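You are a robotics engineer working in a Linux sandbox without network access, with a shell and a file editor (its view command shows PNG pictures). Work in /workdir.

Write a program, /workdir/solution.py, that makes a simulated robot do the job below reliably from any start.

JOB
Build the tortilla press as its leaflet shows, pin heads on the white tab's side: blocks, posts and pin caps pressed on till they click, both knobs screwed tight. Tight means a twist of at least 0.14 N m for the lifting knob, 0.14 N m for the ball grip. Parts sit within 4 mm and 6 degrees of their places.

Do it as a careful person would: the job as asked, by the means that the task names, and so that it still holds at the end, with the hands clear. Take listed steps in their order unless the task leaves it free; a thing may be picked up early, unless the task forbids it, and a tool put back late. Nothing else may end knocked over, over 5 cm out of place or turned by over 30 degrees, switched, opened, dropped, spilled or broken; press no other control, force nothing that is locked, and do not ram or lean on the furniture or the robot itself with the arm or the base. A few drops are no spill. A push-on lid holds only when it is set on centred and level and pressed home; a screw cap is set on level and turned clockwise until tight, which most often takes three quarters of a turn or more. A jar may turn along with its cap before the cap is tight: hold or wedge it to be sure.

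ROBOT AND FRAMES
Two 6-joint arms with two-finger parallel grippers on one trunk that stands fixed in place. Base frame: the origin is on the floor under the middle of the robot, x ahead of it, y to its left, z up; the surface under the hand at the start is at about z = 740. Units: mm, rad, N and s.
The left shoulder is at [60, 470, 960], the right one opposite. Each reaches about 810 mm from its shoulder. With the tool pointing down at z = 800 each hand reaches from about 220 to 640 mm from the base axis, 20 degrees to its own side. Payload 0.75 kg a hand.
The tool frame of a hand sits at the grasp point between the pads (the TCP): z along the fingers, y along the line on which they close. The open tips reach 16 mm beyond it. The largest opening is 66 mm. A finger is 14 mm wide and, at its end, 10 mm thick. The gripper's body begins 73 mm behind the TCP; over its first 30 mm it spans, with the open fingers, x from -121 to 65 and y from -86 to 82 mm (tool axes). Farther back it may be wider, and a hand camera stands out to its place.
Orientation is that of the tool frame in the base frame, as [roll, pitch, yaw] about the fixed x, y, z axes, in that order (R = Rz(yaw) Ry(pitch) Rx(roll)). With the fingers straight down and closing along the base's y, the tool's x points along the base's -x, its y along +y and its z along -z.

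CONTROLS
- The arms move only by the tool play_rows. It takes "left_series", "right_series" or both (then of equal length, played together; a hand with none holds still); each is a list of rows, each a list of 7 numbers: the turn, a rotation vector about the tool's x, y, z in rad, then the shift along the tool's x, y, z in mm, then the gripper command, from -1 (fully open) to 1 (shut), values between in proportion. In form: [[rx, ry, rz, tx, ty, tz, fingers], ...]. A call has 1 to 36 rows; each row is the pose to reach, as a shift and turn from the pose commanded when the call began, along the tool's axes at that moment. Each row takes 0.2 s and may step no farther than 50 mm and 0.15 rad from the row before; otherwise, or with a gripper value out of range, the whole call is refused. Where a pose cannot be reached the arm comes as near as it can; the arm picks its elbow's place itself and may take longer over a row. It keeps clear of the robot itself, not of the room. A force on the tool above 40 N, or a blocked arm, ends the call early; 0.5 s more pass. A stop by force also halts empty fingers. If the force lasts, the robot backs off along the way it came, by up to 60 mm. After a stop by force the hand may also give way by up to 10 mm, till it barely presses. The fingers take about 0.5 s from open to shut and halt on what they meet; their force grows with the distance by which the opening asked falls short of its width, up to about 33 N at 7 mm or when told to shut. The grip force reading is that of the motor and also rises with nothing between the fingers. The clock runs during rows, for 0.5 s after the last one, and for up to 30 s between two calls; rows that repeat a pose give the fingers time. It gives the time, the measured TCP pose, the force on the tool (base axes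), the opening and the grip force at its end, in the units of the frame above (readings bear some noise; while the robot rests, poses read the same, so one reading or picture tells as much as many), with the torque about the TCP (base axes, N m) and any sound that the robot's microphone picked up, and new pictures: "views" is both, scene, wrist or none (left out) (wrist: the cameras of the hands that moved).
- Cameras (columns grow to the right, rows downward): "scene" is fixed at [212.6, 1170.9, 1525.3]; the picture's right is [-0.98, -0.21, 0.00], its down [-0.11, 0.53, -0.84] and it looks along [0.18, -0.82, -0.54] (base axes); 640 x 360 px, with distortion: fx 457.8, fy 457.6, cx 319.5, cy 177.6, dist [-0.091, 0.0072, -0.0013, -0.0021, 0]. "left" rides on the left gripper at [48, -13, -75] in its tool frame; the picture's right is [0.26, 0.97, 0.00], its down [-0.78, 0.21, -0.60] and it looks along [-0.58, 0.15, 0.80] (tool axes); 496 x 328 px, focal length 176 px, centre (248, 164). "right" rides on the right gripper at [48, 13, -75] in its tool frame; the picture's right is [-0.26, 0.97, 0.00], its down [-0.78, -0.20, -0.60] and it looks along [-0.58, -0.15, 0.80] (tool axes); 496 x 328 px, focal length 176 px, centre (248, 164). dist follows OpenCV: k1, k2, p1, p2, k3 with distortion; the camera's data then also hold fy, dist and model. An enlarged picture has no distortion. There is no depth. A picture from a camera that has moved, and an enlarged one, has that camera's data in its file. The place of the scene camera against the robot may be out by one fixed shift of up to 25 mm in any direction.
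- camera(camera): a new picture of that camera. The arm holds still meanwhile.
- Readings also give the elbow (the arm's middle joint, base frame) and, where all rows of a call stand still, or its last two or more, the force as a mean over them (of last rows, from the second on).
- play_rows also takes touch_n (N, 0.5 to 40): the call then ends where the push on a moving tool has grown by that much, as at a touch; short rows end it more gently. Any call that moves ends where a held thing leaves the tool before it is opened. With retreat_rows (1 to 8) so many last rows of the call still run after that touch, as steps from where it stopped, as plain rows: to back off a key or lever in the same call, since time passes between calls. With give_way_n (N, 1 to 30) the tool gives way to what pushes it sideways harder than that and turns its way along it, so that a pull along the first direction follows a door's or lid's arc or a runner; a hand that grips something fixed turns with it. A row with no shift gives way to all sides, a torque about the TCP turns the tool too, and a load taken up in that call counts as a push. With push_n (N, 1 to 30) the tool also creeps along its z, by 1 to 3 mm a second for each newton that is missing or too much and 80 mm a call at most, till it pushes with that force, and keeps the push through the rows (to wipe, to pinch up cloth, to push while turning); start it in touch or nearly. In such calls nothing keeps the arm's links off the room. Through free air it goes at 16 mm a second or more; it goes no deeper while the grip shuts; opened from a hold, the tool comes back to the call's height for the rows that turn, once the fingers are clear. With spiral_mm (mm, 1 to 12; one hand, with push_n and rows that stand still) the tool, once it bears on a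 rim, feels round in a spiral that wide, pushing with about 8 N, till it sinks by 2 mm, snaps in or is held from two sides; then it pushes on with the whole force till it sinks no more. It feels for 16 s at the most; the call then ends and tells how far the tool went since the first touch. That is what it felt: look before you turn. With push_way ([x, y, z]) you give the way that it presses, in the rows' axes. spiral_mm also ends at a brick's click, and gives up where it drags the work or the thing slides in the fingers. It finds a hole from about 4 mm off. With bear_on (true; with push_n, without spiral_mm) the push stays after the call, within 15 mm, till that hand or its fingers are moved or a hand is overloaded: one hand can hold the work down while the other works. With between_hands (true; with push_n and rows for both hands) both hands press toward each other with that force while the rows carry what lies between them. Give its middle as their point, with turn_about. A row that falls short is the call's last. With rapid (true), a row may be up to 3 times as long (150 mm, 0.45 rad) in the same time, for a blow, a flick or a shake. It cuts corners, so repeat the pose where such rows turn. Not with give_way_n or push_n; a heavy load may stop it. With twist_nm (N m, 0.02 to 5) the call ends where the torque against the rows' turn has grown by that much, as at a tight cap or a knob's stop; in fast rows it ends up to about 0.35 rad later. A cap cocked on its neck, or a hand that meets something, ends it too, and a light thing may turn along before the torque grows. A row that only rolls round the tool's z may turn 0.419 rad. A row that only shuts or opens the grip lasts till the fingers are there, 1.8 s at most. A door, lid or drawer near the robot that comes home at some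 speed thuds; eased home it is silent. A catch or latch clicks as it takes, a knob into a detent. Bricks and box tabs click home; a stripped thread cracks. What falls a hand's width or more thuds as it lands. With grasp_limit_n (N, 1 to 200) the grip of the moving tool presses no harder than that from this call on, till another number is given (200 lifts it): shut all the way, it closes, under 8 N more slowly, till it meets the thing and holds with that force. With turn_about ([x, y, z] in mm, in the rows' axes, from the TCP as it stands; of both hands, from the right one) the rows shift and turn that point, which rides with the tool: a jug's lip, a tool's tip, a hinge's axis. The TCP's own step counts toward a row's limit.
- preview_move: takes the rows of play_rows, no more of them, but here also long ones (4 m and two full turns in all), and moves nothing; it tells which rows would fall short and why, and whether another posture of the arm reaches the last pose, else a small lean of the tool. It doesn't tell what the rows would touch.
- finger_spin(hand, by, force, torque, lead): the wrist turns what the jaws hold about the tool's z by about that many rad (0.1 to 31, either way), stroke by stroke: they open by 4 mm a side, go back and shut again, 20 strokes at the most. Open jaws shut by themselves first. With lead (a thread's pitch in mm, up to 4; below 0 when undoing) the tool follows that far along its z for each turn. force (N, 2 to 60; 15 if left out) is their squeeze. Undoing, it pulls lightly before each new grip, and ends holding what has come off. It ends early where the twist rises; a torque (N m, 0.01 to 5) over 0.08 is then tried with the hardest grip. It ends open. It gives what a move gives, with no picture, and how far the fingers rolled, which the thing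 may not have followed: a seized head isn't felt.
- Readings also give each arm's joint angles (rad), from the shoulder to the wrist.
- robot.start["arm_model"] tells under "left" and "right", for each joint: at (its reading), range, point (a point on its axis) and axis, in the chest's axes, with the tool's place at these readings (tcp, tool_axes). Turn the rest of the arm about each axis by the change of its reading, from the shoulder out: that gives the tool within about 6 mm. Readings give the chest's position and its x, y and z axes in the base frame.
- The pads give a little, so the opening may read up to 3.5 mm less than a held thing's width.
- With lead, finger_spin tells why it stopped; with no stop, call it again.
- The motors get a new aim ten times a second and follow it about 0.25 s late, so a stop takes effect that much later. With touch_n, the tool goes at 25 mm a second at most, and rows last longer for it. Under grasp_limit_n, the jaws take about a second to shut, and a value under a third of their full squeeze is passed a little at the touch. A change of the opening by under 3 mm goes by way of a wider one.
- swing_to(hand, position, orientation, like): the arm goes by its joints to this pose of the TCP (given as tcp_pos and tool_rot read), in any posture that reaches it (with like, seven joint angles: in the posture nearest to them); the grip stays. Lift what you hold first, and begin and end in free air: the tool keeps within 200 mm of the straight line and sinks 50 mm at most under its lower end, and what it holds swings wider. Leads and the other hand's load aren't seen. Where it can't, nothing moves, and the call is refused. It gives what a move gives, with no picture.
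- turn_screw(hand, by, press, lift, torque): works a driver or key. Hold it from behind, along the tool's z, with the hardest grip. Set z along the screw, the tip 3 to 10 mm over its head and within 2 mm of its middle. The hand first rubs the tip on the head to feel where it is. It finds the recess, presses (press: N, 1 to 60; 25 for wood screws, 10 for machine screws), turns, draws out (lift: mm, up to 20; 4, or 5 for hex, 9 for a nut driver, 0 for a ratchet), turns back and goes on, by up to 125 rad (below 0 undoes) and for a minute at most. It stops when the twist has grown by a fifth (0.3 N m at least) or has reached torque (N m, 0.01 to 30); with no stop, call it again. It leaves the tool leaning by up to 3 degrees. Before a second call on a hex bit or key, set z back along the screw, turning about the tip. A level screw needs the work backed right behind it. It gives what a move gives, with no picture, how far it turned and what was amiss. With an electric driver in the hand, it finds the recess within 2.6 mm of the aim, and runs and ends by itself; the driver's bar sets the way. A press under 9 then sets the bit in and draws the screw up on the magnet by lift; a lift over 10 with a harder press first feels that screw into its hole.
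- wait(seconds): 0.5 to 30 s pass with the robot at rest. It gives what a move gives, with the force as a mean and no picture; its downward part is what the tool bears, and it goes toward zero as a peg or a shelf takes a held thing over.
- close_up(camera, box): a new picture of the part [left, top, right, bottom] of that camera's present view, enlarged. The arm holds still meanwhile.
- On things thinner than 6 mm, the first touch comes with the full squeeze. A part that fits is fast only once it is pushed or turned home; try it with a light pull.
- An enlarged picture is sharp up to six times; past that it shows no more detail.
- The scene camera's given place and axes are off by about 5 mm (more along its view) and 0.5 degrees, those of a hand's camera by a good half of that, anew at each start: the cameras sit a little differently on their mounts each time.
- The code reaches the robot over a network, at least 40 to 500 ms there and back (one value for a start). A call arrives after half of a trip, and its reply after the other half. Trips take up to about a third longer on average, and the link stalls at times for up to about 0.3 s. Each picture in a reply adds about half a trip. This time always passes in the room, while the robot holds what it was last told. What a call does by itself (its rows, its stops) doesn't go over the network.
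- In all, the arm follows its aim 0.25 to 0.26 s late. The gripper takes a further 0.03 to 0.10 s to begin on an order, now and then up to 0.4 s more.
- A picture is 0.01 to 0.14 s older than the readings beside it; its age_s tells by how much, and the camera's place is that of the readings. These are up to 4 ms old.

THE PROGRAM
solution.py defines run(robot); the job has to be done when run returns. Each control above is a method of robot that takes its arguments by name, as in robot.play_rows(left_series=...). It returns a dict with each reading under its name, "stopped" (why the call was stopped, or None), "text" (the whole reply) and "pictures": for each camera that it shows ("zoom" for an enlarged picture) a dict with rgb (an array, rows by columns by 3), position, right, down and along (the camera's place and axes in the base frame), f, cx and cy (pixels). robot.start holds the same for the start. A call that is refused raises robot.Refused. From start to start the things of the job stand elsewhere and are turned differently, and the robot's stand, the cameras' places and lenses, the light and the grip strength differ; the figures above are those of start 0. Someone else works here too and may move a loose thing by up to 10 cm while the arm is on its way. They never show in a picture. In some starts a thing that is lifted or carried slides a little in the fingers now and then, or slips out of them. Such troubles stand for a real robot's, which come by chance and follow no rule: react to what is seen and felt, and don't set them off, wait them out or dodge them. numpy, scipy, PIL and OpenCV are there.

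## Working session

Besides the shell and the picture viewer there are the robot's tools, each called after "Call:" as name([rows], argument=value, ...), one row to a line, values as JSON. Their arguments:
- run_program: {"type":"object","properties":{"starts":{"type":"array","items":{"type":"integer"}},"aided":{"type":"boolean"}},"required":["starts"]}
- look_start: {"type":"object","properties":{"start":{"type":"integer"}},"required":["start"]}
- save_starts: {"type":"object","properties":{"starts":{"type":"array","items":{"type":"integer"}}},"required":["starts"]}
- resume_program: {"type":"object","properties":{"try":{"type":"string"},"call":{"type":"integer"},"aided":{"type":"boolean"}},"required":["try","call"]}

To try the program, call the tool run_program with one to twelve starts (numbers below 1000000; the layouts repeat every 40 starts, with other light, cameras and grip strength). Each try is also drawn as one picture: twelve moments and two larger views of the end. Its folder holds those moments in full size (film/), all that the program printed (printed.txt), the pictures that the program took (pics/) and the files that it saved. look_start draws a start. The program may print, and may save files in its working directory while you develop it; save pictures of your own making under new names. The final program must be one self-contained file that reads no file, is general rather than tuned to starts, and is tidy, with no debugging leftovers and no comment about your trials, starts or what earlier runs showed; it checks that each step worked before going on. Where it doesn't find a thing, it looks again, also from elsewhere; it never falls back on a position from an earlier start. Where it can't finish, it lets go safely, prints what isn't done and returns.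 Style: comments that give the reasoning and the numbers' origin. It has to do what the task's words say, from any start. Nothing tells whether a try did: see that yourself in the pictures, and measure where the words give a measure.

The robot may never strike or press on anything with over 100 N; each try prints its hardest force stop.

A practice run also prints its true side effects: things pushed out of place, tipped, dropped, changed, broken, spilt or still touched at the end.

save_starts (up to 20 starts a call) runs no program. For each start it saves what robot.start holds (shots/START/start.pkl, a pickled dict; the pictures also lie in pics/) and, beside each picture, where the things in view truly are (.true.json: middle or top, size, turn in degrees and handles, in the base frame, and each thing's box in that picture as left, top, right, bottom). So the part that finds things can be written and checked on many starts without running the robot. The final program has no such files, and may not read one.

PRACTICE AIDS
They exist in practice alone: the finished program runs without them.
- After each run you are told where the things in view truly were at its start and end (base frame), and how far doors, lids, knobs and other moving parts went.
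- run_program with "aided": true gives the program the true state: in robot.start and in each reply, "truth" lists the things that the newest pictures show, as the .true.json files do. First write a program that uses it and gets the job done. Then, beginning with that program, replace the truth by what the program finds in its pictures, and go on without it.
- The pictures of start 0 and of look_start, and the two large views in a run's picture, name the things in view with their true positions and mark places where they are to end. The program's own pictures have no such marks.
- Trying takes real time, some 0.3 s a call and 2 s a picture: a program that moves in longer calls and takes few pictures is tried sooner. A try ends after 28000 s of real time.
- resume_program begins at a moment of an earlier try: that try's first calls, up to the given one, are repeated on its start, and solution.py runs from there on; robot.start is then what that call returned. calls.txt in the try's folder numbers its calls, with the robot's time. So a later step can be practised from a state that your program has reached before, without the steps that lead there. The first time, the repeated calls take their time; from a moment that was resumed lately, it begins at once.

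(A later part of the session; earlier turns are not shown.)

View /workdir/v/a.png

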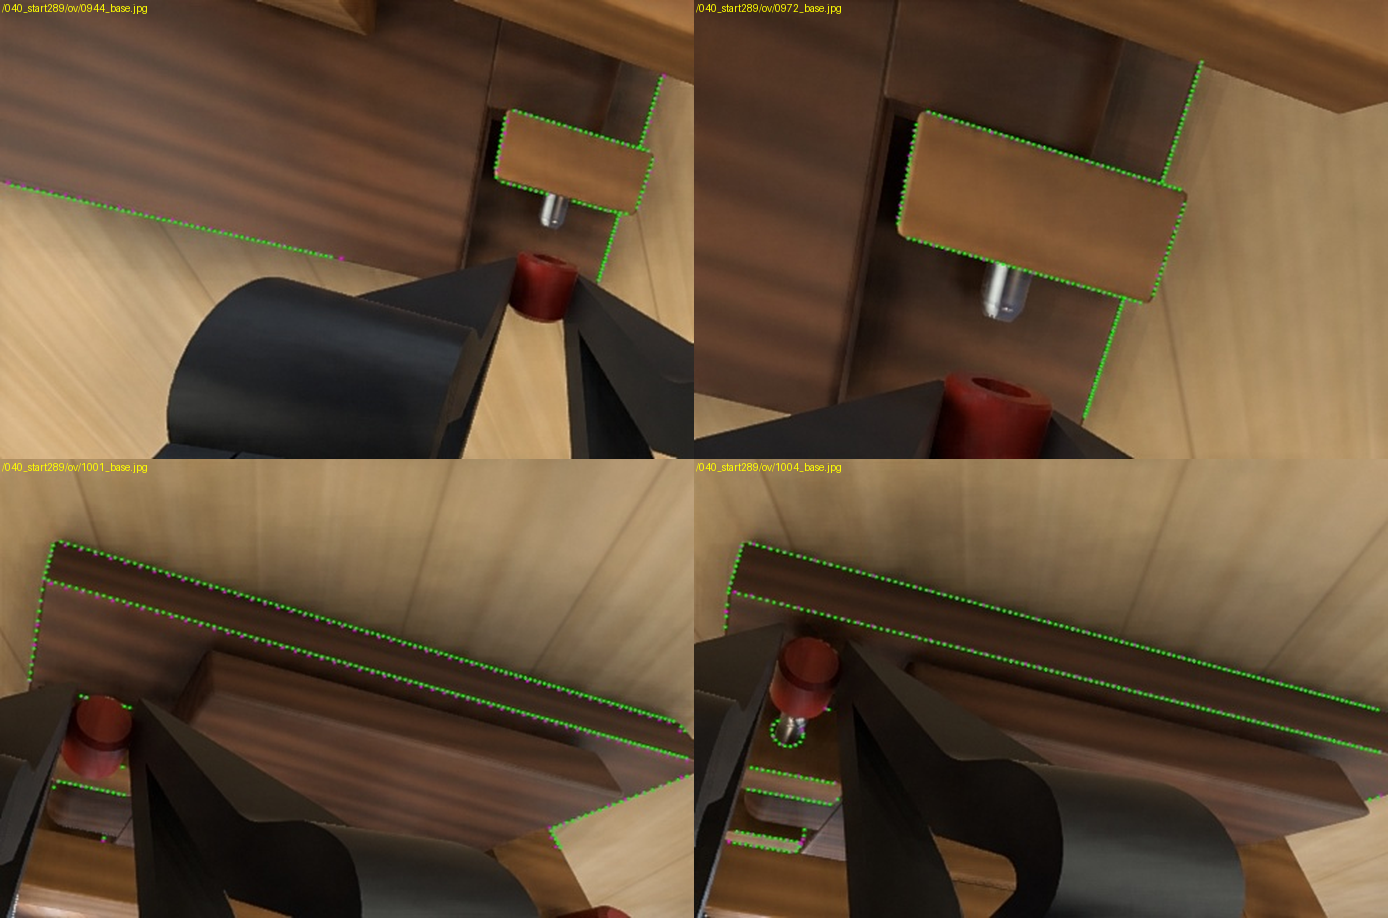

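```bash
cd /workdir && cat runs/03[6-9]_*/trace.txt runs/040_start28*/trace.txt runs/040_start29*/trace.txt | grep '#### TROUBLE' | sed 's/.*#### TROUBLE Trouble(//; s/:[0-9]*//g' | sort | uniq -c | sort -rn | cut -c1-220; cat src/k_job.py
```

```text
      8 "can't find the plate, ball") search < survey < survey
      8 "can't find the ball") search < survey < survey
      6 'the lever is not where it was') spot < come_down < straddle < grasp < pick < fetch < bring < lever
      6 'the fingers missed the lever') centre < straighten < cap
      4 'the short pin is not where it was') spot < come_down < straddle < grasp < pick < fetch < thread < pin
      3 'the short pin has popped a block or post loose on its way in') thread < pin
      3 'the press has slipped from between the hands') slide < slide_press < cap
      3 'the plate is not where it was') spot < come_down < straddle < grasp < pick < fetch < bring < plate
      3 'the lever has slid in the fingers') check_load < pick < fetch < bring < lever
      3 'the base is not where it was') see_work < review < slide_press < cap
      2 'the short pin has popped a block or post loose') push_home < pin
      2 'the fingers missed the lever') grasp < pick < fetch < bring < lever
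      2 'the disc is not in its recess') disc
      2 'the block is not where it was') spot < come_down < straddle < grasp < pick < fetch < bring < upright
      2 'the base is not where it was') see_work < thread < pin
      2 'the base is not where it was') see_work < reach < push_home < pin
      2 'the base is not where it was') see_work < come_down < centre < straighten < cap
      2 "something is in the hand's way") close_in < line_up < cap
      1 'there is no room to slide the press to where the hands can work on it') slide < slide_press < pin
      1 'the short pin is not in its holes') find_pin < push_home < pin
      1 'the rest is not where it was') see_work < come_down < straddle < grasp < pick < fetch < cap
      1 'the post has slid in the fingers') check_load < pick < fetch < bring < upright
      1 'the plate has slid in the fingers') check_load < enter < plate
      1 'the lever slipped out of the fingers') play < play < glide < rise < pick < fetch < bring < lever
      1 'the lever slipped out of the fingers') play < play < follow < travel < go < line_up < lever
      1 'the lever has slid in the fingers') check_load < look_at < line_up < lever
      1 'the lever has slid in the fingers') check_load < enter < lever
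      1 'the knob is not where it was') spot < come_down < straddle < grasp < pick < fetch < bring < knob
      1 'the base is not where it was') see_work < find_pin < push_home < pin
      1 'the arm was stopped stopped in row 3 (right hand) the arm was blocked; the commanded pose is now the measured one') play < pinch < cap
      1 'the arm was stopped stopped in row 1 (left hand) the force on the tool passed its limit at 40 N (the readings are from after the stop); the commanded pose is now the measured one') play < play < set_fingers < gr
      1 'the arm was stopped stopped in row 1 (left hand) the arm was blocked (arm near the other arm); the commanded pose is now the measured one') play < pinch < cap
      1 "the post can't be seen in the fingers") check_load < look_at < line_up < upright
      1 "the lever can't be seen in the fingers") check_load < pick < fetch < bring < lever
      1 "the lever can't be seen in the fingers") check_load < enter < lever
      1 "the cap doesn't click onto the short pin") cap
      1 "something is in the hand's way") close_in < line_up < upright
# ----------------------------------------------------------------------------------------------
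# The job, in the leaflet's order
# ----------------------------------------------------------------------------------------------
FIRM = 22.0      # in N. Blocks and posts click at 4 to 12 N; a hand presses with nearly 4 N for each mm.
LAST_MOUTH = 26  # a pin's tip comes to the last hole so many mm short of home
LET_GO = 18.0    # from there on a held pin binds, so it is let go this far short


class Job:
    def __init__(self, robot):
        self.world = World(robot)
        self.hands, self.finder, self.link = Hands(self.world), Finder(self.world), self.world.link
        self.planner, self.base = self.hands.planner, self.finder.base
        # The parts that have clicked home, by their seat; pins that are home and knobs that are tight.
        self.uprights, self.caps, self.fast = {}, {}, set()
        self.surveyed = self.pressed = self.straight = self.upset = False
        self.lost, self.slides = [], 0

    def to_do(self):
        """The steps that are not done yet: what each is called, its method and its arguments."""
        steps = [(self.surveyed, "find the parts", self.survey)]
        steps += [(k in self.uprights, f"press {kind} {k % 2 + 1} on", self.upright, k) for k, (kind, _) in enumerate(UPRIGHT_SEATS)]
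        steps += [(self.fitted("disc"), "lay the disc in", self.disc),
                  (self.fitted("plate"), "lay the plate on", self.plate),
                  (self.fitted("long pin") in self.fast, "push the long pin in", self.pin, "plate"),
                  (self.fitted("knob") in self.fast, "screw the lifting knob tight", self.knob, "knob", "plate"),
                  (self.fitted("lever"), "lay the lever between the posts", self.lever),
                  (self.fitted("short pin") in self.fast, "push the short pin in", self.pin, "lever")]
        steps += [(len(self.caps) > k, f"press cap {k + 1} on", self.cap) for k in range(2)]
        steps += [(self.fitted("ball") in self.fast, "screw the ball grip tight", self.knob, "ball", "lever"),
                  (self.pressed and not self.clicks_short(), "make sure of the blocks and posts", self.press_again),
                  (self.straight, "set plate and lever straight", self.finish)]
        return [step for done, *step in steps if not done]

    def run(self):
        failures = collections.Counter()
        while self.to_do():
            name, step, *arguments = self.to_do()[0]
            if failures[name] >= 8:
                break
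            try:
                if self.upset:
                    self.recover()
                elif self.clicks_short():
                    self.press_again()
                else:
                    step(*arguments)
            except Exception as trouble:
                print(f"{name}: {trouble}")
                failures[name] += 1
                self.upset, lost = True, getattr(trouble, "lost", None)
                self.lost += [lost] * (lost not in (None, *self.lost))
                for arm in self.world.arms:
                    arm.setbacks += [arm.pose] * int(arm.pose[2, 3] < TABLE + 150)

    def stand_clear(self):
        for arm in sorted(self.world.arms, key=lambda arm: arm.pose[2, 3]):
            try:
                self.hands.withdraw(arm)
                if arm.load:
                    self.hands.set_down(arm, self.planner.aside(arm, []))
                self.world.park(arm)
            except Exception as trouble:
                print(f"clearing the {arm.side} hand: {trouble}")

    def survey(self):
        self.finder.survey()
        self.surveyed = True

    # Getting over troubles
    def recover(self):
        """Frees both hands and finds out where everything is now."""
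        world, hands = self.world, self.hands
        for arm in world.arms:
            hands.withdraw(arm)
        for arm in world.arms:
            if arm.load:
                hands.see_load(arm)
                # What isn't where it was may be anywhere within 100 mm.
                hands.set_down(arm, self.planner.aside(arm, [(thing.middle, thing.shape.reach + 100) for thing in self.lost]))
        while self.lost:
            thing = self.lost[0]
            if thing in world.things and not self.pinned(thing) and not self.look_again(thing):
                self.fast.discard(thing)
                self.caps = {kind: cap for kind, cap in self.caps.items() if cap is not thing}
                self.finder.lose(thing)
            self.lost.pop(0)
        if self.surveyed:
            self.finder.search(fallen=True)
            self.review()
        self.upset = False

    def look_again(self, thing):
        """Whether a thing shows near its old place from some other side. What was dropped may lie
        any way, and is searched for anew."""
        lowest = apply(thing.pose, thing.shape.corners)[:, 2].min()
        for heading in (0, 110, -110) if thing.holder or lowest < TABLE + 5 else ():
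            arm = self.world.overlook(thing.middle, 130 + thing.shape.reach, self.world.arms, heading)
            thing.loosen([3, 3, 1], [0.5, 0.5, 3])
            if arm and thing.holder:
                self.hands.see_work(arm, thing.holder, touched=True)
            if arm and self.world.see(arm, thing):
                return True
            if not thing.holder:
                break
        return False

    def review(self):
        """Looks at the press from above: at how plate and lever lie on it, and whether a pin that has
        no cap yet has crept out."""
        self.mount()
        arm = self.world.overlook(self.base.middle + 30 * Z, 240, self.world.arms)
        if arm is None:
            raise Trouble("no camera gets above the press")
        self.hands.see_work(arm, self.base, touched=True)
        for part in filter(None, map(self.fitted, HINGED)):
            # One that is pinned and doesn't show is taken to be askew.
            for pose in [part.place.value] + [HINGED[part.kind].seat @ swung(part.kind, degrees) for degrees in (0, 3)]:
                lay(part, pose)
                shake(part)
                if self.world.see(arm, part):
                    break
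            else:
                if not self.pinned(part):
                    raise Trouble(f"the {part.kind} is not where it was", lost=part)
        for pin in [pin for pin in self.fast if pin.kind in PIN_LENGTH and pin.kind not in self.caps]:
            if self.gap_at_head(arm, pin) > 4:
                self.fast.remove(pin)
        return arm

    def gap_at_head(self, arm, pin):
        """How far a pin on the press is from home; nan if it doesn't show anywhere along its holes."""
        world, seat, slack = self.world, PIN_SEATS[pin.kind], spread_of([0.5, 0.3, 4], [0.4, 0.5, 0.1])
        places = [seat @ shift(0, 0.8, -gap) for gap in range(1, 50, 8)]

        def found_near(place):
            """A few edges fit anywhere, also where the head would be sunk in the wood."""
            pin.place.reset(place, slack)
            return world.see(arm, pin) and (inv(seat) @ pin.place.value)[2, 3] < 2.5

        if not found_near(places[0]):
            pin.place.reset(places[0], slack)
            poses = [self.base.pose @ place for place in places]
            picture = arm.shoot(np.vstack([apply(pose, pin.shape.corners) for pose in poses]), 5)
            _, fit = world.best_of(arm, pin, pin.shape, picture, [(pose, world.expect(arm, pin)[2]) for pose in poses])
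            along = (inv(poses[0]) @ arm.eye @ fit.pose)[2, 3]
            if fit.support < least_support(pin) or not found_near(places[0] @ shift(z=along)):
                pin.place.reset(places[0], slack)
                return np.nan
        return -(inv(seat) @ pin.place.value)[2, 3]

    def clicks_short(self):
        return self.link.clicks < len(self.uprights) + len(self.caps)

    def mount(self):
        """Blocks and posts count as pieces of the base and help to find it, unless one may be loose."""
        parts, self.base.shape = list(self.uprights.values()), SHAPES["base"]
        self.world.things = [thing for thing in self.world.things if thing not in parts] + parts * self.clicks_short()
        for part in parts * (not self.clicks_short()):
            self.base.shape = self.base.shape.joined(part.shape, part.place.value)

    def press_again(self):
        """Presses on posts and blocks till what has popped loose is back, or at the end on each of them,
        since the microphone can miss a pop. The posts come first: a knock has most leverage on them."""
        hands, world, link, popped = self.hands, self.world, self.link, self.clicks_short()
        for k in (1 + popped) * sorted(self.uprights, reverse=True):
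            part, seat, arm = self.uprights[k], self.uprights[k].place.value, self.review()
            part.place.reset(seat, spread_of([0.5, 0.5, 3], [2, 6, 2]))
            if popped and not (self.pinned(part) or world.see(arm, part)) and world.in_sight(arm, part) > 120:
                del self.uprights[k]
                part.ride_on(None)
                raise Trouble(f"a {part.kind} has come off", lost=part)
            part.place.reset(seat, 0 * np.eye(6))
            try:
                prod = self.planner.prod(part, part.pose, world.arms)
            except Trouble:
                continue
            past, before = hands.reach(prod, self.base, -Z), link.snaps
            for distance in (4, 7):
                if link.snaps == before and prod.arm.force[2] < FIRM:
                    prod.arm.glide(past(distance), 20)
            hands.rise(prod.arm)
            if popped and not self.clicks_short():
                break
        if popped or not self.clicks_short():
            unexplained, link.clicks = self.clicks_short(), len(self.uprights) + len(self.caps)
            self.pressed, arm = not popped, self.review()
            for cap in self.caps.values() if unexplained else ():
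                hands.spot(arm, cap)

    # The parts
    def loose(self, kind):
        """The parts of a kind that are not on the press yet, the nearest first."""
        parts = [part for part in self.world.all(kind) if part.root is not self.base]
        return sorted(parts, key=lambda part: np.linalg.norm(part.middle - self.base.middle))

    def fitted(self, kind):
        return next((part for part in self.world.all(kind) if part.root is self.base), None)

    def pinned(self, part):
        """Whether a pin or its thread keeps a part on the press."""
        pin = {"plate": "long pin", "block": "long pin", "lever": "short pin", "post": "short pin"}.get(part.kind)
        return self.fitted(pin) is not None or part.turned > 2 * np.pi

    def bring(self, kind, host, seat):
        part = self.loose(kind)[0]
        return self.hands.fetch(part, host, self.planner.puts(part, host.pose @ seat, 40 * Z))

    def offset(self, kind, point):
        """How far a point of the plate or the lever is from its place."""
        return apply(inv(HINGED[kind].seat) @ self.fitted(kind).place.value, point) - point

    # Steps 2 to 4, and 7
    def upright(self, k):
        hands, base, (kind, seat) = self.hands, self.base, UPRIGHT_SEATS[k]
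        arm, seat = self.bring(kind, base, seat)
        fitting, before, down = Fitting(arm, base, seat, DOWEL), self.link.snaps, False
        hands.line_up(fitting)
        try:
            hands.enter(fitting, 6)
            for short in (-4.5, -7.5):
                if self.link.snaps == before and arm.force[2] < FIRM:
                    arm.glide(fitting.tool(short), 20)
            if self.link.snaps == before:
                hands.look_at(fitting, touched=True)
< truncated lines 263-291 >
... = self.bring("plate", base, PLATE_SEAT)
        # The plate's back edge is only 4 mm from the blocks, so it comes down farther from them.
        fitting = Fitting(arm, base, seat, 24, HINGED["plate"].hole)
        fitting.aside = np.array([-14.0, 0])
        hands.line_up(fitting, 45)
        fitting.aside = np.array([-1.5, 0])
        hands.enter(fitting, 8, (3, 1.5), sway=2.5)
        hands.lay_down(fitting)

    def lever(self):
        hands, base = self.hands, self.base
        if not lies_well("lever", self.loose("lever")[0].pose):
            hands.roll_up(self.loose("lever")[0])
        self.straighten("plate", 2.5)
        arm, seat = self.bring("lever", base, LEVER_SEAT)
        fitting = Fitting(arm, base, seat, 25, HINGED["lever"].hole)
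        hands.line_up(fitting)
        hands.enter(fitting, 10, (3, 1))
        hands.lay_down(fitting)

    def straighten(self, kind, across, along=np.inf):
        """Brings the tail of the plate or the lever within so many mm of its place across the press,
        and its hole along the press. Fingers that are far from the hole set it straightest."""
        part, (_, hole, tail, _) = self.fitted(kind), HINGED[kind]
        for _ in range(4):
            # Only a view of both ends tells how it lies lengthwise: one end alone might be lower instead.
            if np.isfinite(along):
                self.review()
            off = self.offset(kind, hole)[0]
            if abs(off) < along and abs(self.offset(kind, tail)[1]) < across:
                return
            take = cheapest(Hold(take.cost - take.grip.cost / 2 + 200 / abs(take.grip.pose[0, 3] - hole[0]), take.arm, take.grip)
                            for take in self.planner.takes(part))
            if take.arm is None:
                raise Trouble(f"no hand can take hold of the {kind}")
            self.hands.centre(part, take, -off * (abs(off) > along / 2))

    # Steps 5 and 8
    def pin(self, hinged):
        kind = HINGED[hinged].pin
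        if not self.fitted(kind):
            tasks = self.threading("long pin") + self.crowning("knob", "plate") + self.threading("short pin")
            if self.slide_press(tasks):
                return
            # The pin's tip is chamfered by 1.3 mm and has 0.85 mm of play in each hole.
            self.straighten(hinged, 5, 1.6)
            self.thread(tasks[0], self.offset(hinged, HINGED[hinged].hole)[0])
        if not self.clicks_short():
            self.push_home(self.fitted(kind))
            self.review()
            self.fast.add(self.fitted(kind))

    def threading(self, kind):
        """The task of leading a pin in, if that is still to do. The hand has to be as far out as the
        pin is long. That is at the end of its reach if the tab faces away."""
        seat, before = PIN_SEATS[kind] @ shift(z=-LET_GO), (LET_GO - PIN_LENGTH[kind] - 8) * Y
        return [Placing(self.planner, pin, seat, before) for pin in self.loose(kind)]

    def thread(self, task, offset):
        """Leads a pin through its three holes. offset is how far the middle one lies off along x."""
        hands, base, pin = self.hands, self.base, task.part
        home, length = PIN_SEATS[pin.kind], PIN_LENGTH[pin.kind]
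        arm, seat = hands.fetch(pin, base, task.puts(base.pose))
        fitting = Fitting(arm, base, seat @ shift(z=LET_GO), length, (0, 0, length), Z)
        hands.line_up(fitting)
        hands.enter(fitting, 8, (2, 2))
        aside, wiggles = fitting.aside, list(ring(1.8, 7, 0, 14 * np.pi / 3)[:, :2])
        middle = np.clip(offset, -0.8, 0.8) * seat[0, :2]
        aim = short = fitting.short()

        def leave():
            pin.holder = base
            pin.place.reset(home @ shift(0, 0.8, -short), spread_of([0.5, 0.3, 2], [0.4, 0.5, 0.1]))

        def step():
            """A tip that misses a hole pops the far post off, and 12 mm farther on it would push it over."""
            ahead = min(short - mouth for mouth in (length - 17, LAST_MOUTH) if short > mouth - 5)
            return np.clip(ahead - 1, 4.5, 12)

        try:
            while short > LET_GO + 3:
                if self.clicks_short():
                    raise Trouble(f"the {pin.kind} has popped a block or post loose on its way in")
                aim = max(aim - step(), LET_GO - 3)
                arm.glide(fitting.tool(aim), 20)
                self.mount()
                hands.see_work(arm, base, touched=True)
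                short = fitting.short()
                fitting.aside = (aside + middle) * short / length
                if short > max(aim + 5.5, LET_GO + 3):
                    if not wiggles:
                        raise Trouble(f"the {pin.kind} sticks")
                    fitting.aside = fitting.aside + wiggles.pop()
                    arm.glide(fitting.tool(short + 4), 20)
                    aim = short = fitting.short()
        except Trouble:
            # A pin that slips from the fingers now stays in its holes.
            if not arm.held:
                leave()
            raise
        # A finger that brushed the head on its way up would lift a loose post off its dowels.
        obstacles = self.world.obstacles(arm, [pin])
        hands.let_go(arm, base, next((room for room in (18, 12) if nearest(hand(17 + room), arm.pose, obstacles, 3) >= 3), 6))
        leave()
        hands.rise(arm)

    def push_home(self, pin):
        """With the shut fingers, and gently: 3 N sideways can pop a post off."""
        hands, base, seat = self.hands, self.base, PIN_SEATS[pin.kind]
        for tries in range(4):
            short = -(inv(seat) @ pin.place.value)[2, 3]
            prod = self.planner.prod(pin, base.pose @ seat, self.world.arms)
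            prod.pose = prod.pose @ shift(z=-short)
            arm, past = prod.arm, hands.reach(prod, base, Y)
            # In steps of 7 mm at the most, so that a post that pops loose is not pushed over.
            for depth in np.linspace(0, short + 0.5 + tries, max(int(short / 7), 0) + 2)[1:]:
                arm.glide(past(depth), 20)
                if self.clicks_short():
                    break
            arm.glide(past(min(depth, short) - 12))
            pin.place.value = seat @ shift(z=min(depth - short, 0))
            hands.rise(arm, 40)
            arm.opening = 50.0
            hands.rise(arm, 20)
            if self.find_pin(arm, pin) < 2.5:
                return
            if self.clicks_short():
                raise Trouble(f"the {pin.kind} has popped a block or post loose")
        raise Trouble(f"the {pin.kind} doesn't go home")

    def find_pin(self, arm, pin):
        """The gap at a pin's head, seen from where the hand is or else from other sides."""
        head = apply(self.base.pose @ PIN_SEATS[pin.kind], -HEAD * Z)
        others = (self.world.overlook(head, 170, self.world.arms, heading) for heading in (0, 110, -110))
        for arm in filter(None, itertools.chain([arm], others)):
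            self.hands.see_work(arm, self.base, touched=True)
            gap = self.gap_at_head(arm, pin)
            if np.isfinite(gap):
                return gap
        pin.ride_on(None)
        raise Trouble(f"the {pin.kind} is not in its holes", lost=pin)

    # Steps 6 and 10
    def knob(self, kind, hinged):
        hands, host, seat, height = self.hands, self.fitted(hinged), shift(*STUDS[kind]), PITCH * THREADS[kind]
        if not self.fitted(kind):
            if self.slide_press(self.crowning(kind, hinged) + self.threading("short pin")):
                return
            if kind == "knob":
                # Askew, the plate would leave the fingers no room beside the posts.
                self.straighten(hinged, 3.5)
            arm, turned = self.bring(kind, host, seat)
            fitting = Fitting(arm, host, turned, STUD)
            hands.line_up(fitting)
            hands.enter(fitting, 6)
            # It stays on only if it bears on the thread's start when it is let go.
            for past in (1.5, 2.5, 3.5):
                arm.glide(fitting.tool(height - past), 20)
                if fitting.short() > height - past + 1.2 and arm.force[2] > 5:
                    break
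            hands.let_go(arm, host, 9)
            fitting.part.turned = 0.0
            hands.rise(arm)
            shake(host)
        part = self.fitted(kind)
        part.place.reset(seat @ shift(z=max(height - PITCH * part.turned / (2 * np.pi), 0)), spread_of([0.3, 0.3, 1.5], 0.1))
        try:
            arm = hands.screw(part)
        finally:
            shake(host)
        part.place.reset(seat @ shift(z=1), spread_of([0.3, 0.3, 2.5], 0.1))
        hands.rise(arm)
        hands.see_work(arm, host, touched=True)
        hands.spot(arm, part)
        if part.place.value[2, 3] > seat[2, 3] + 3:
            raise Trouble(f"the {kind} is stiff but not down")
        self.fast.add(part)
        self.review()

    def crowning(self, kind, hinged):
        """The task of setting a knob on its stud, if that is still to do."""
        return [Placing(self.planner, part, HINGED[hinged].seat @ shift(*STUDS[kind]), 40 * Z) for part in self.loose(kind)]

    # Step 9
    def slide_press(self, tasks):
        """Slides the press to where the hands can do the first of these tasks, and tells whether it did.
        That shakes its parts, so the step begins anew. After two slides it is tried as the press stands."""
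        plan = self.planner.slide(self.base, tasks) if self.slides < 2 else None
        self.slides = self.slides + 1 if plan else 0
        if plan is None:
            return False
        legs, hemmed_in = plan
        way = np.concatenate([way for _, way in legs])
        rims = np.vstack([apply(pose, PRESS_RIM[:, :3]) for pose in way])
        fingers_on_way = [(hand(0), pose @ prod.grip.pose) for prods, leg in legs for pose in leg for prod in prods]
        with self.base.supposed_at(way[-1]):
            puts = {task.part: task.puts(way[-1]) for task in tasks}
        for part in [part for kind in GRIPS for part in self.loose(kind)]:
            room = min(self.world.distances([part])(rims).min(), gap_between(part.shape, part.pose, fingers_on_way, 15))
            if part in hemmed_in or room < 15 and not part.holder:
                self.hands.move_aside(part, self.base, puts.get(part, []), [(pose[:3, 3], 185) for pose in way[::4]])
        for prods, leg in legs:
            for prod in prods:
                prod.pose = self.base.pose
            self.hands.slide(self.base, prods, leg)
            self.review()
        if np.linalg.norm(difference(self.base.pose, way[-1]) * [1, 1, 0, 0, 0, 150]) < 15:
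            self.slides = 2
        return True

    def cap(self):
        hands, base, cap = self.hands, self.base, self.loose("cap")[0]
        # Askew, they would leave the fingers no room beside the long pin's end.
        self.straighten("plate", 3.5)
        self.straighten("lever", 4.5)
        # The pin that lies best between the arms comes first.
        pins = sorted((self.fitted(kind) for kind in PIN_LENGTH if kind not in self.caps), key=lambda pin: abs(pin.middle[1]))
        tasks = [Capping(self.planner, pin, part) for pin, part in zip(pins, self.loose("cap"))]
        if self.slide_press(tasks + self.crowning("ball", "lever")):
            return
        pin, kind = pins[0], pins[0].kind
        clicks = self.link.most = self.link.clicks
        arm, seat = hands.fetch(cap, base, tasks[0].puts(base.pose))
        # The pin lies 0.8 mm under the holes' middle. The cap goes 9 mm onto it, but the pin can give way
        # by 2.5 mm: the other hand stays that far from its head, or it would pop the post off.
        fitting, on = Fitting(arm, base, moved(seat, -0.8 * Z), 9 - 2.5), False
        hands.line_up(fitting)
        prod = self.planner.prod(pin, base.pose @ PIN_SEATS[kind], [self.world.other(arm)], [(hand(21), fitting.tool(0))])
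        backer, past = prod.arm, hands.reach(prod, base, Y, alone=False)
        try:
            backer.glide(past(-2.5), 20)
            hands.enter(fitting, 5, (1.6, 1.6))
            on = self.pinch(fitting, backer, past, clicks)
        finally:
            # Drawn off again, a cap that may be on would take the pin and the post along.
            if arm.load and (on or self.link.most > clicks):
                self.caps[kind] = cap
                cap.holder, arm.held, arm.load = base, None, None
                cap.place.reset(fitting.seat, spread_of(0.7, 0.5))
                arm.set_fingers(arm.gap + 6)
            backer.glide(past(-14))
            hands.rise(backer)
        if kind not in self.caps:
            raise Trouble(f"the cap doesn't click onto the {kind}")
        hands.rise(arm)

    def pinch(self, fitting, backer, past, clicks):
        """Both hands lean on the pin harder and harder, till there are more clicks than before. Tells
        whether the cap is on. Till it clicks, mostly under 4 N, it stands 4 mm farther out; the hands
        share that, so that neither cap nor head bears on the wood."""
        arm, link, snaps, ahead, out = fitting.arm, self.link, self.link.snaps, -1.5, 0.0
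        for force in (2, 3, 4, 6, 9, 13, 17, 21):
            # After a pop, a snap may be the post's, so the cap gets enough to be sure.
            if link.most > clicks or link.snaps > snaps and force > 13:
                break
            # On the pin it stays within 3 mm of the holes' axis; on the tip's rim it slips off.
            if link.snaps == snaps and np.linalg.norm(fitting.miss()[:2]) > 3.2:
                break
            link.play({arm: arm.leaning(fitting.tool(1), force * fitting.way),
                       backer: backer.leaning(past(ahead), -force * fitting.way, yielding=True)})
            out = (backer.pose - past(0))[:3, 3] @ fitting.way
            ahead = min(ahead + np.clip(0.7 * (out - 2), -1.5, 1.5), 1.5)
        # If no click was heard, the hands' distance tells: it is 9 mm more with the cap stuck on the pin's tip.
        on = link.snaps > snaps or force > 6 and fitting.short() + out < 5 and np.linalg.norm(fitting.miss()[:2]) < 4
        link.play({each: each.leaning(each.pose, 0 * X, yielding=True) for each in (arm, backer)})
        return on

    def finish(self):
        """Plate and lever can swing by some degrees on their pins. The lever lies on the plate, so
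        it is set straight last."""
        for kind in HINGED:
            self.review()
            self.straighten(kind, 2.5)
        self.review()
        for kind in HINGED:
            if abs(self.offset(kind, HINGED[kind].tail)[1]) > 3.5:
                raise Trouble(f"the {kind} doesn't stay straight")
        self.straight = True


def run(robot):
    job = Job(robot)
    try:
        job.run()
    finally:
        job.stand_clear()
    if job.link.cracked:
        print("Something cracked on the way.")
    print("Not done: " + "; ".join(name for name, *_ in job.to_do()) if job.to_do() else "The tortilla press is built.")
```

```bash
cd /workdir && grep -l "can't find the" runs/03[6-9]_*/trace.txt; cat dev/mock.py | head -150; cat dev/ed.py
```

```text
runs/036_start26/trace.txt
runs/038_start47/trace.txt
runs/038_start52/trace.txt
"""A kinematic stand-in for the robot, with perfect sight: finds slips of the pen and planning failures."""
import sys; sys.path.insert(0,'/workdir/dev')
from harness import *
from prog import *
from scipy.spatial.transform import Rotation
class Refused(Exception): pass
class Mock:
    Refused=Refused
    def __init__(s,n): s.start=pickle.load(open(f'/workdir/shots/{n}/start.pkl','rb')); s.r={k:v for k,v in s.start.items() if k!='pictures'}; s.cmd={}; s.done=set(); s.turned=0; s.width=0
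    def play_rows(s,**k):
        r=dict(s.r,text='',stopped=None)
        for a in S.world.arms:
            rows=k.get(a.side+'_series')
            if not rows: continue
            assert len(rows)<=36; R=np.array([[0]*6+[0]]+rows)
            T=[nudged(a.command,np.r_[x[3:6],x[:3]]) for x in R]
            for A,B in zip(T,T[1:]):
                d=own_difference(A,B); assert np.linalg.norm(d[:3])<=50 and (np.linalg.norm(d[3:])<=.15 or np.abs(d[:5]).max()<1e-4 and abs(d[5])<.419),d
            c=a.angles(T[-1]); q=c-a.sag(c); q=c-a.sag(q)-(2*a.ways-1)*Posture(a,q).friction()
            if 'slide' in [x.name for x in traceback.extract_stack()] and sum('series' in x for x in k)==2: q=a.last_path[-1]
            t=Posture(a,q).tool
            for x in T:
                c=a.angles(x)
                if c[2]<.25 or abs(c[5])>3.1 or abs(c[3])>2.05 or c[4]>2.2: log('OUT OF REACH',a.side,x[:3,3],c); break
            r[a.side+'_tcp_pos']=t[:3,3]; r[a.side+'_tool_rot']=Rotation.from_matrix(t[:3,:3]).as_euler('xyz')
            names=[x.name for x in traceback.extract_stack()]
            r[a.side+'_finger_gap']=a.opening if a.opening else (S.width-.5 if a.held or 'grasp' in names or 'screw' in names or 'centre' in names else 0)
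            r[a.side+'_torque']=[0,0,0]; r[a.side+'_wrist_force']=[0,0,0]
            if 'screw' in names:
                if S.screwing.turned>6.28*THREADS[S.screwing.kind]: r[a.side+'_torque']=[0,0,.3]
            f=a.fitting
            if f and f.part not in s.done and a.held is f.part and (f.part.kind in('block','post') and f.short()<2 or sum('series' in x for x in k)==2): s.done.add(f.part); r['text']='heard: snap'
        r['clock']=s.r['clock']+.2*len(next(v for x,v in k.items() if 'series' in x))+.6; s.r=r; return r
    def close_up(s,camera,box): return dict(pictures=dict(zoom=s.start['pictures'][camera]),text='')
if __name__=='__main__':
    World.see=lambda *a,**k:True; World.find_fingers=lambda *a:True
    def survey(J): cheat(J,n); a=J.world.arms[1]; a.tint=table_tint(a.shoot().rgb); J.finder.find_corner(a); relocate(J); print('corner',J.world.corner,'base',J.base.pose[:2,3]); J.surveyed=True
    def scatter(J,seed):
        rng=np.random.default_rng(seed); w=J.world; big=[t for t in w.things if t.kind in NOMINAL]
        old=np.round(np.mean([t.middle[:2]-NOMINAL[t.kind] for t in big],0)/50)*50
        while True:
            c=np.array([rng.choice([200,250,250,300]),rng.choice([-300,-250,-250,-200,-150,-100])],float)
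            far=lambda p: min(np.linalg.norm(p[:2]-a.shoulder[:2]) for a in w.arms)
            if all(far(t.middle+np.r_[c-old,0])<705 for t in w.things if t.root in big): break
        w.corner[:]=c
        for t in big: t.place.value=moved(t.place.value,np.r_[c-old,0])
        done=[]; dist=w.distances(big)
        for t in w.things:
            if t.holder is None and t not in big:
                while True:
                    p=np.r_[c+rng.uniform((30,25),(420,450)),TABLE]
                    if far(p)<705 and dist(p)>t.shape.reach*0+42 and all(np.linalg.norm(p-q)>52 for q in done): break
                done.append(p); t.place.value=frame(rot(rng.uniform(-3.14,3.14)*Z),p)
        log('layout',[(t.kind,t.middle[:2].round()) for t in w.things])
    NOMINAL=dict(rest=(275,140),base=(145,362),lever=(300,370),disc=(300,615),plate=(115,620))
    def relocate(J):
        if 'r' in name: return scatter(J,int(name.split('r')[1]))
        if ':' in name:
            d=np.array(eval(name.split(':')[1]))-J.world.corner; J.world.corner[:]+=d
            for t in J.world.things:
                if t.holder is None: t.place.value=moved(t.place.value,np.r_[d,0])
    Job.survey=survey; trace_all()
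    g=Hands.come_down
    def come_down(self,*a): S.width=a[-1]; return g(self,*a)
    Hands.come_down=come_down
    cm=Arm.commands
    def commands(self,path,*a): self.last_path=path; return cm(self,path,*a)
    Arm.commands=commands
    h=Hands.screw
    def screw(self,part): S.screwing=part; return h(self,part)
    Hands.screw=screw
    os.makedirs('/tmp/mock',exist_ok=True)
    for name in sys.argv[1:]:
        n=int(name.split(':')[0].split('r')[0])
        S.truth={}; S.world=None; S.n=0; S.log=open(f'/tmp/mock/{name}.txt','w',buffering=1); t=time.time()
        try: run(Proxy(Mock(n))); print(name,S.n,round(S.clock),'cpu',round(time.time()-t),flush=True)
        except Exception: print(n); traceback.print_exc(limit=-5)
def sub(p,*pairs):
    p='/workdir/'+p; s=open(p).read()
    for a,b in zip(pairs[::2],pairs[1::2]):
        assert s.count(a)==1,(p,a,s.count(a)); s=s.replace(a,b)
    open(p,'w').write(s)
def cut(p,a,b,new):
    p='/workdir/'+p; s=open(p).read(); i=s.index(a); j=s.index(b,i+1) if b else len(s); open(p,'w').write(s[:i]+new+s[j:])
```

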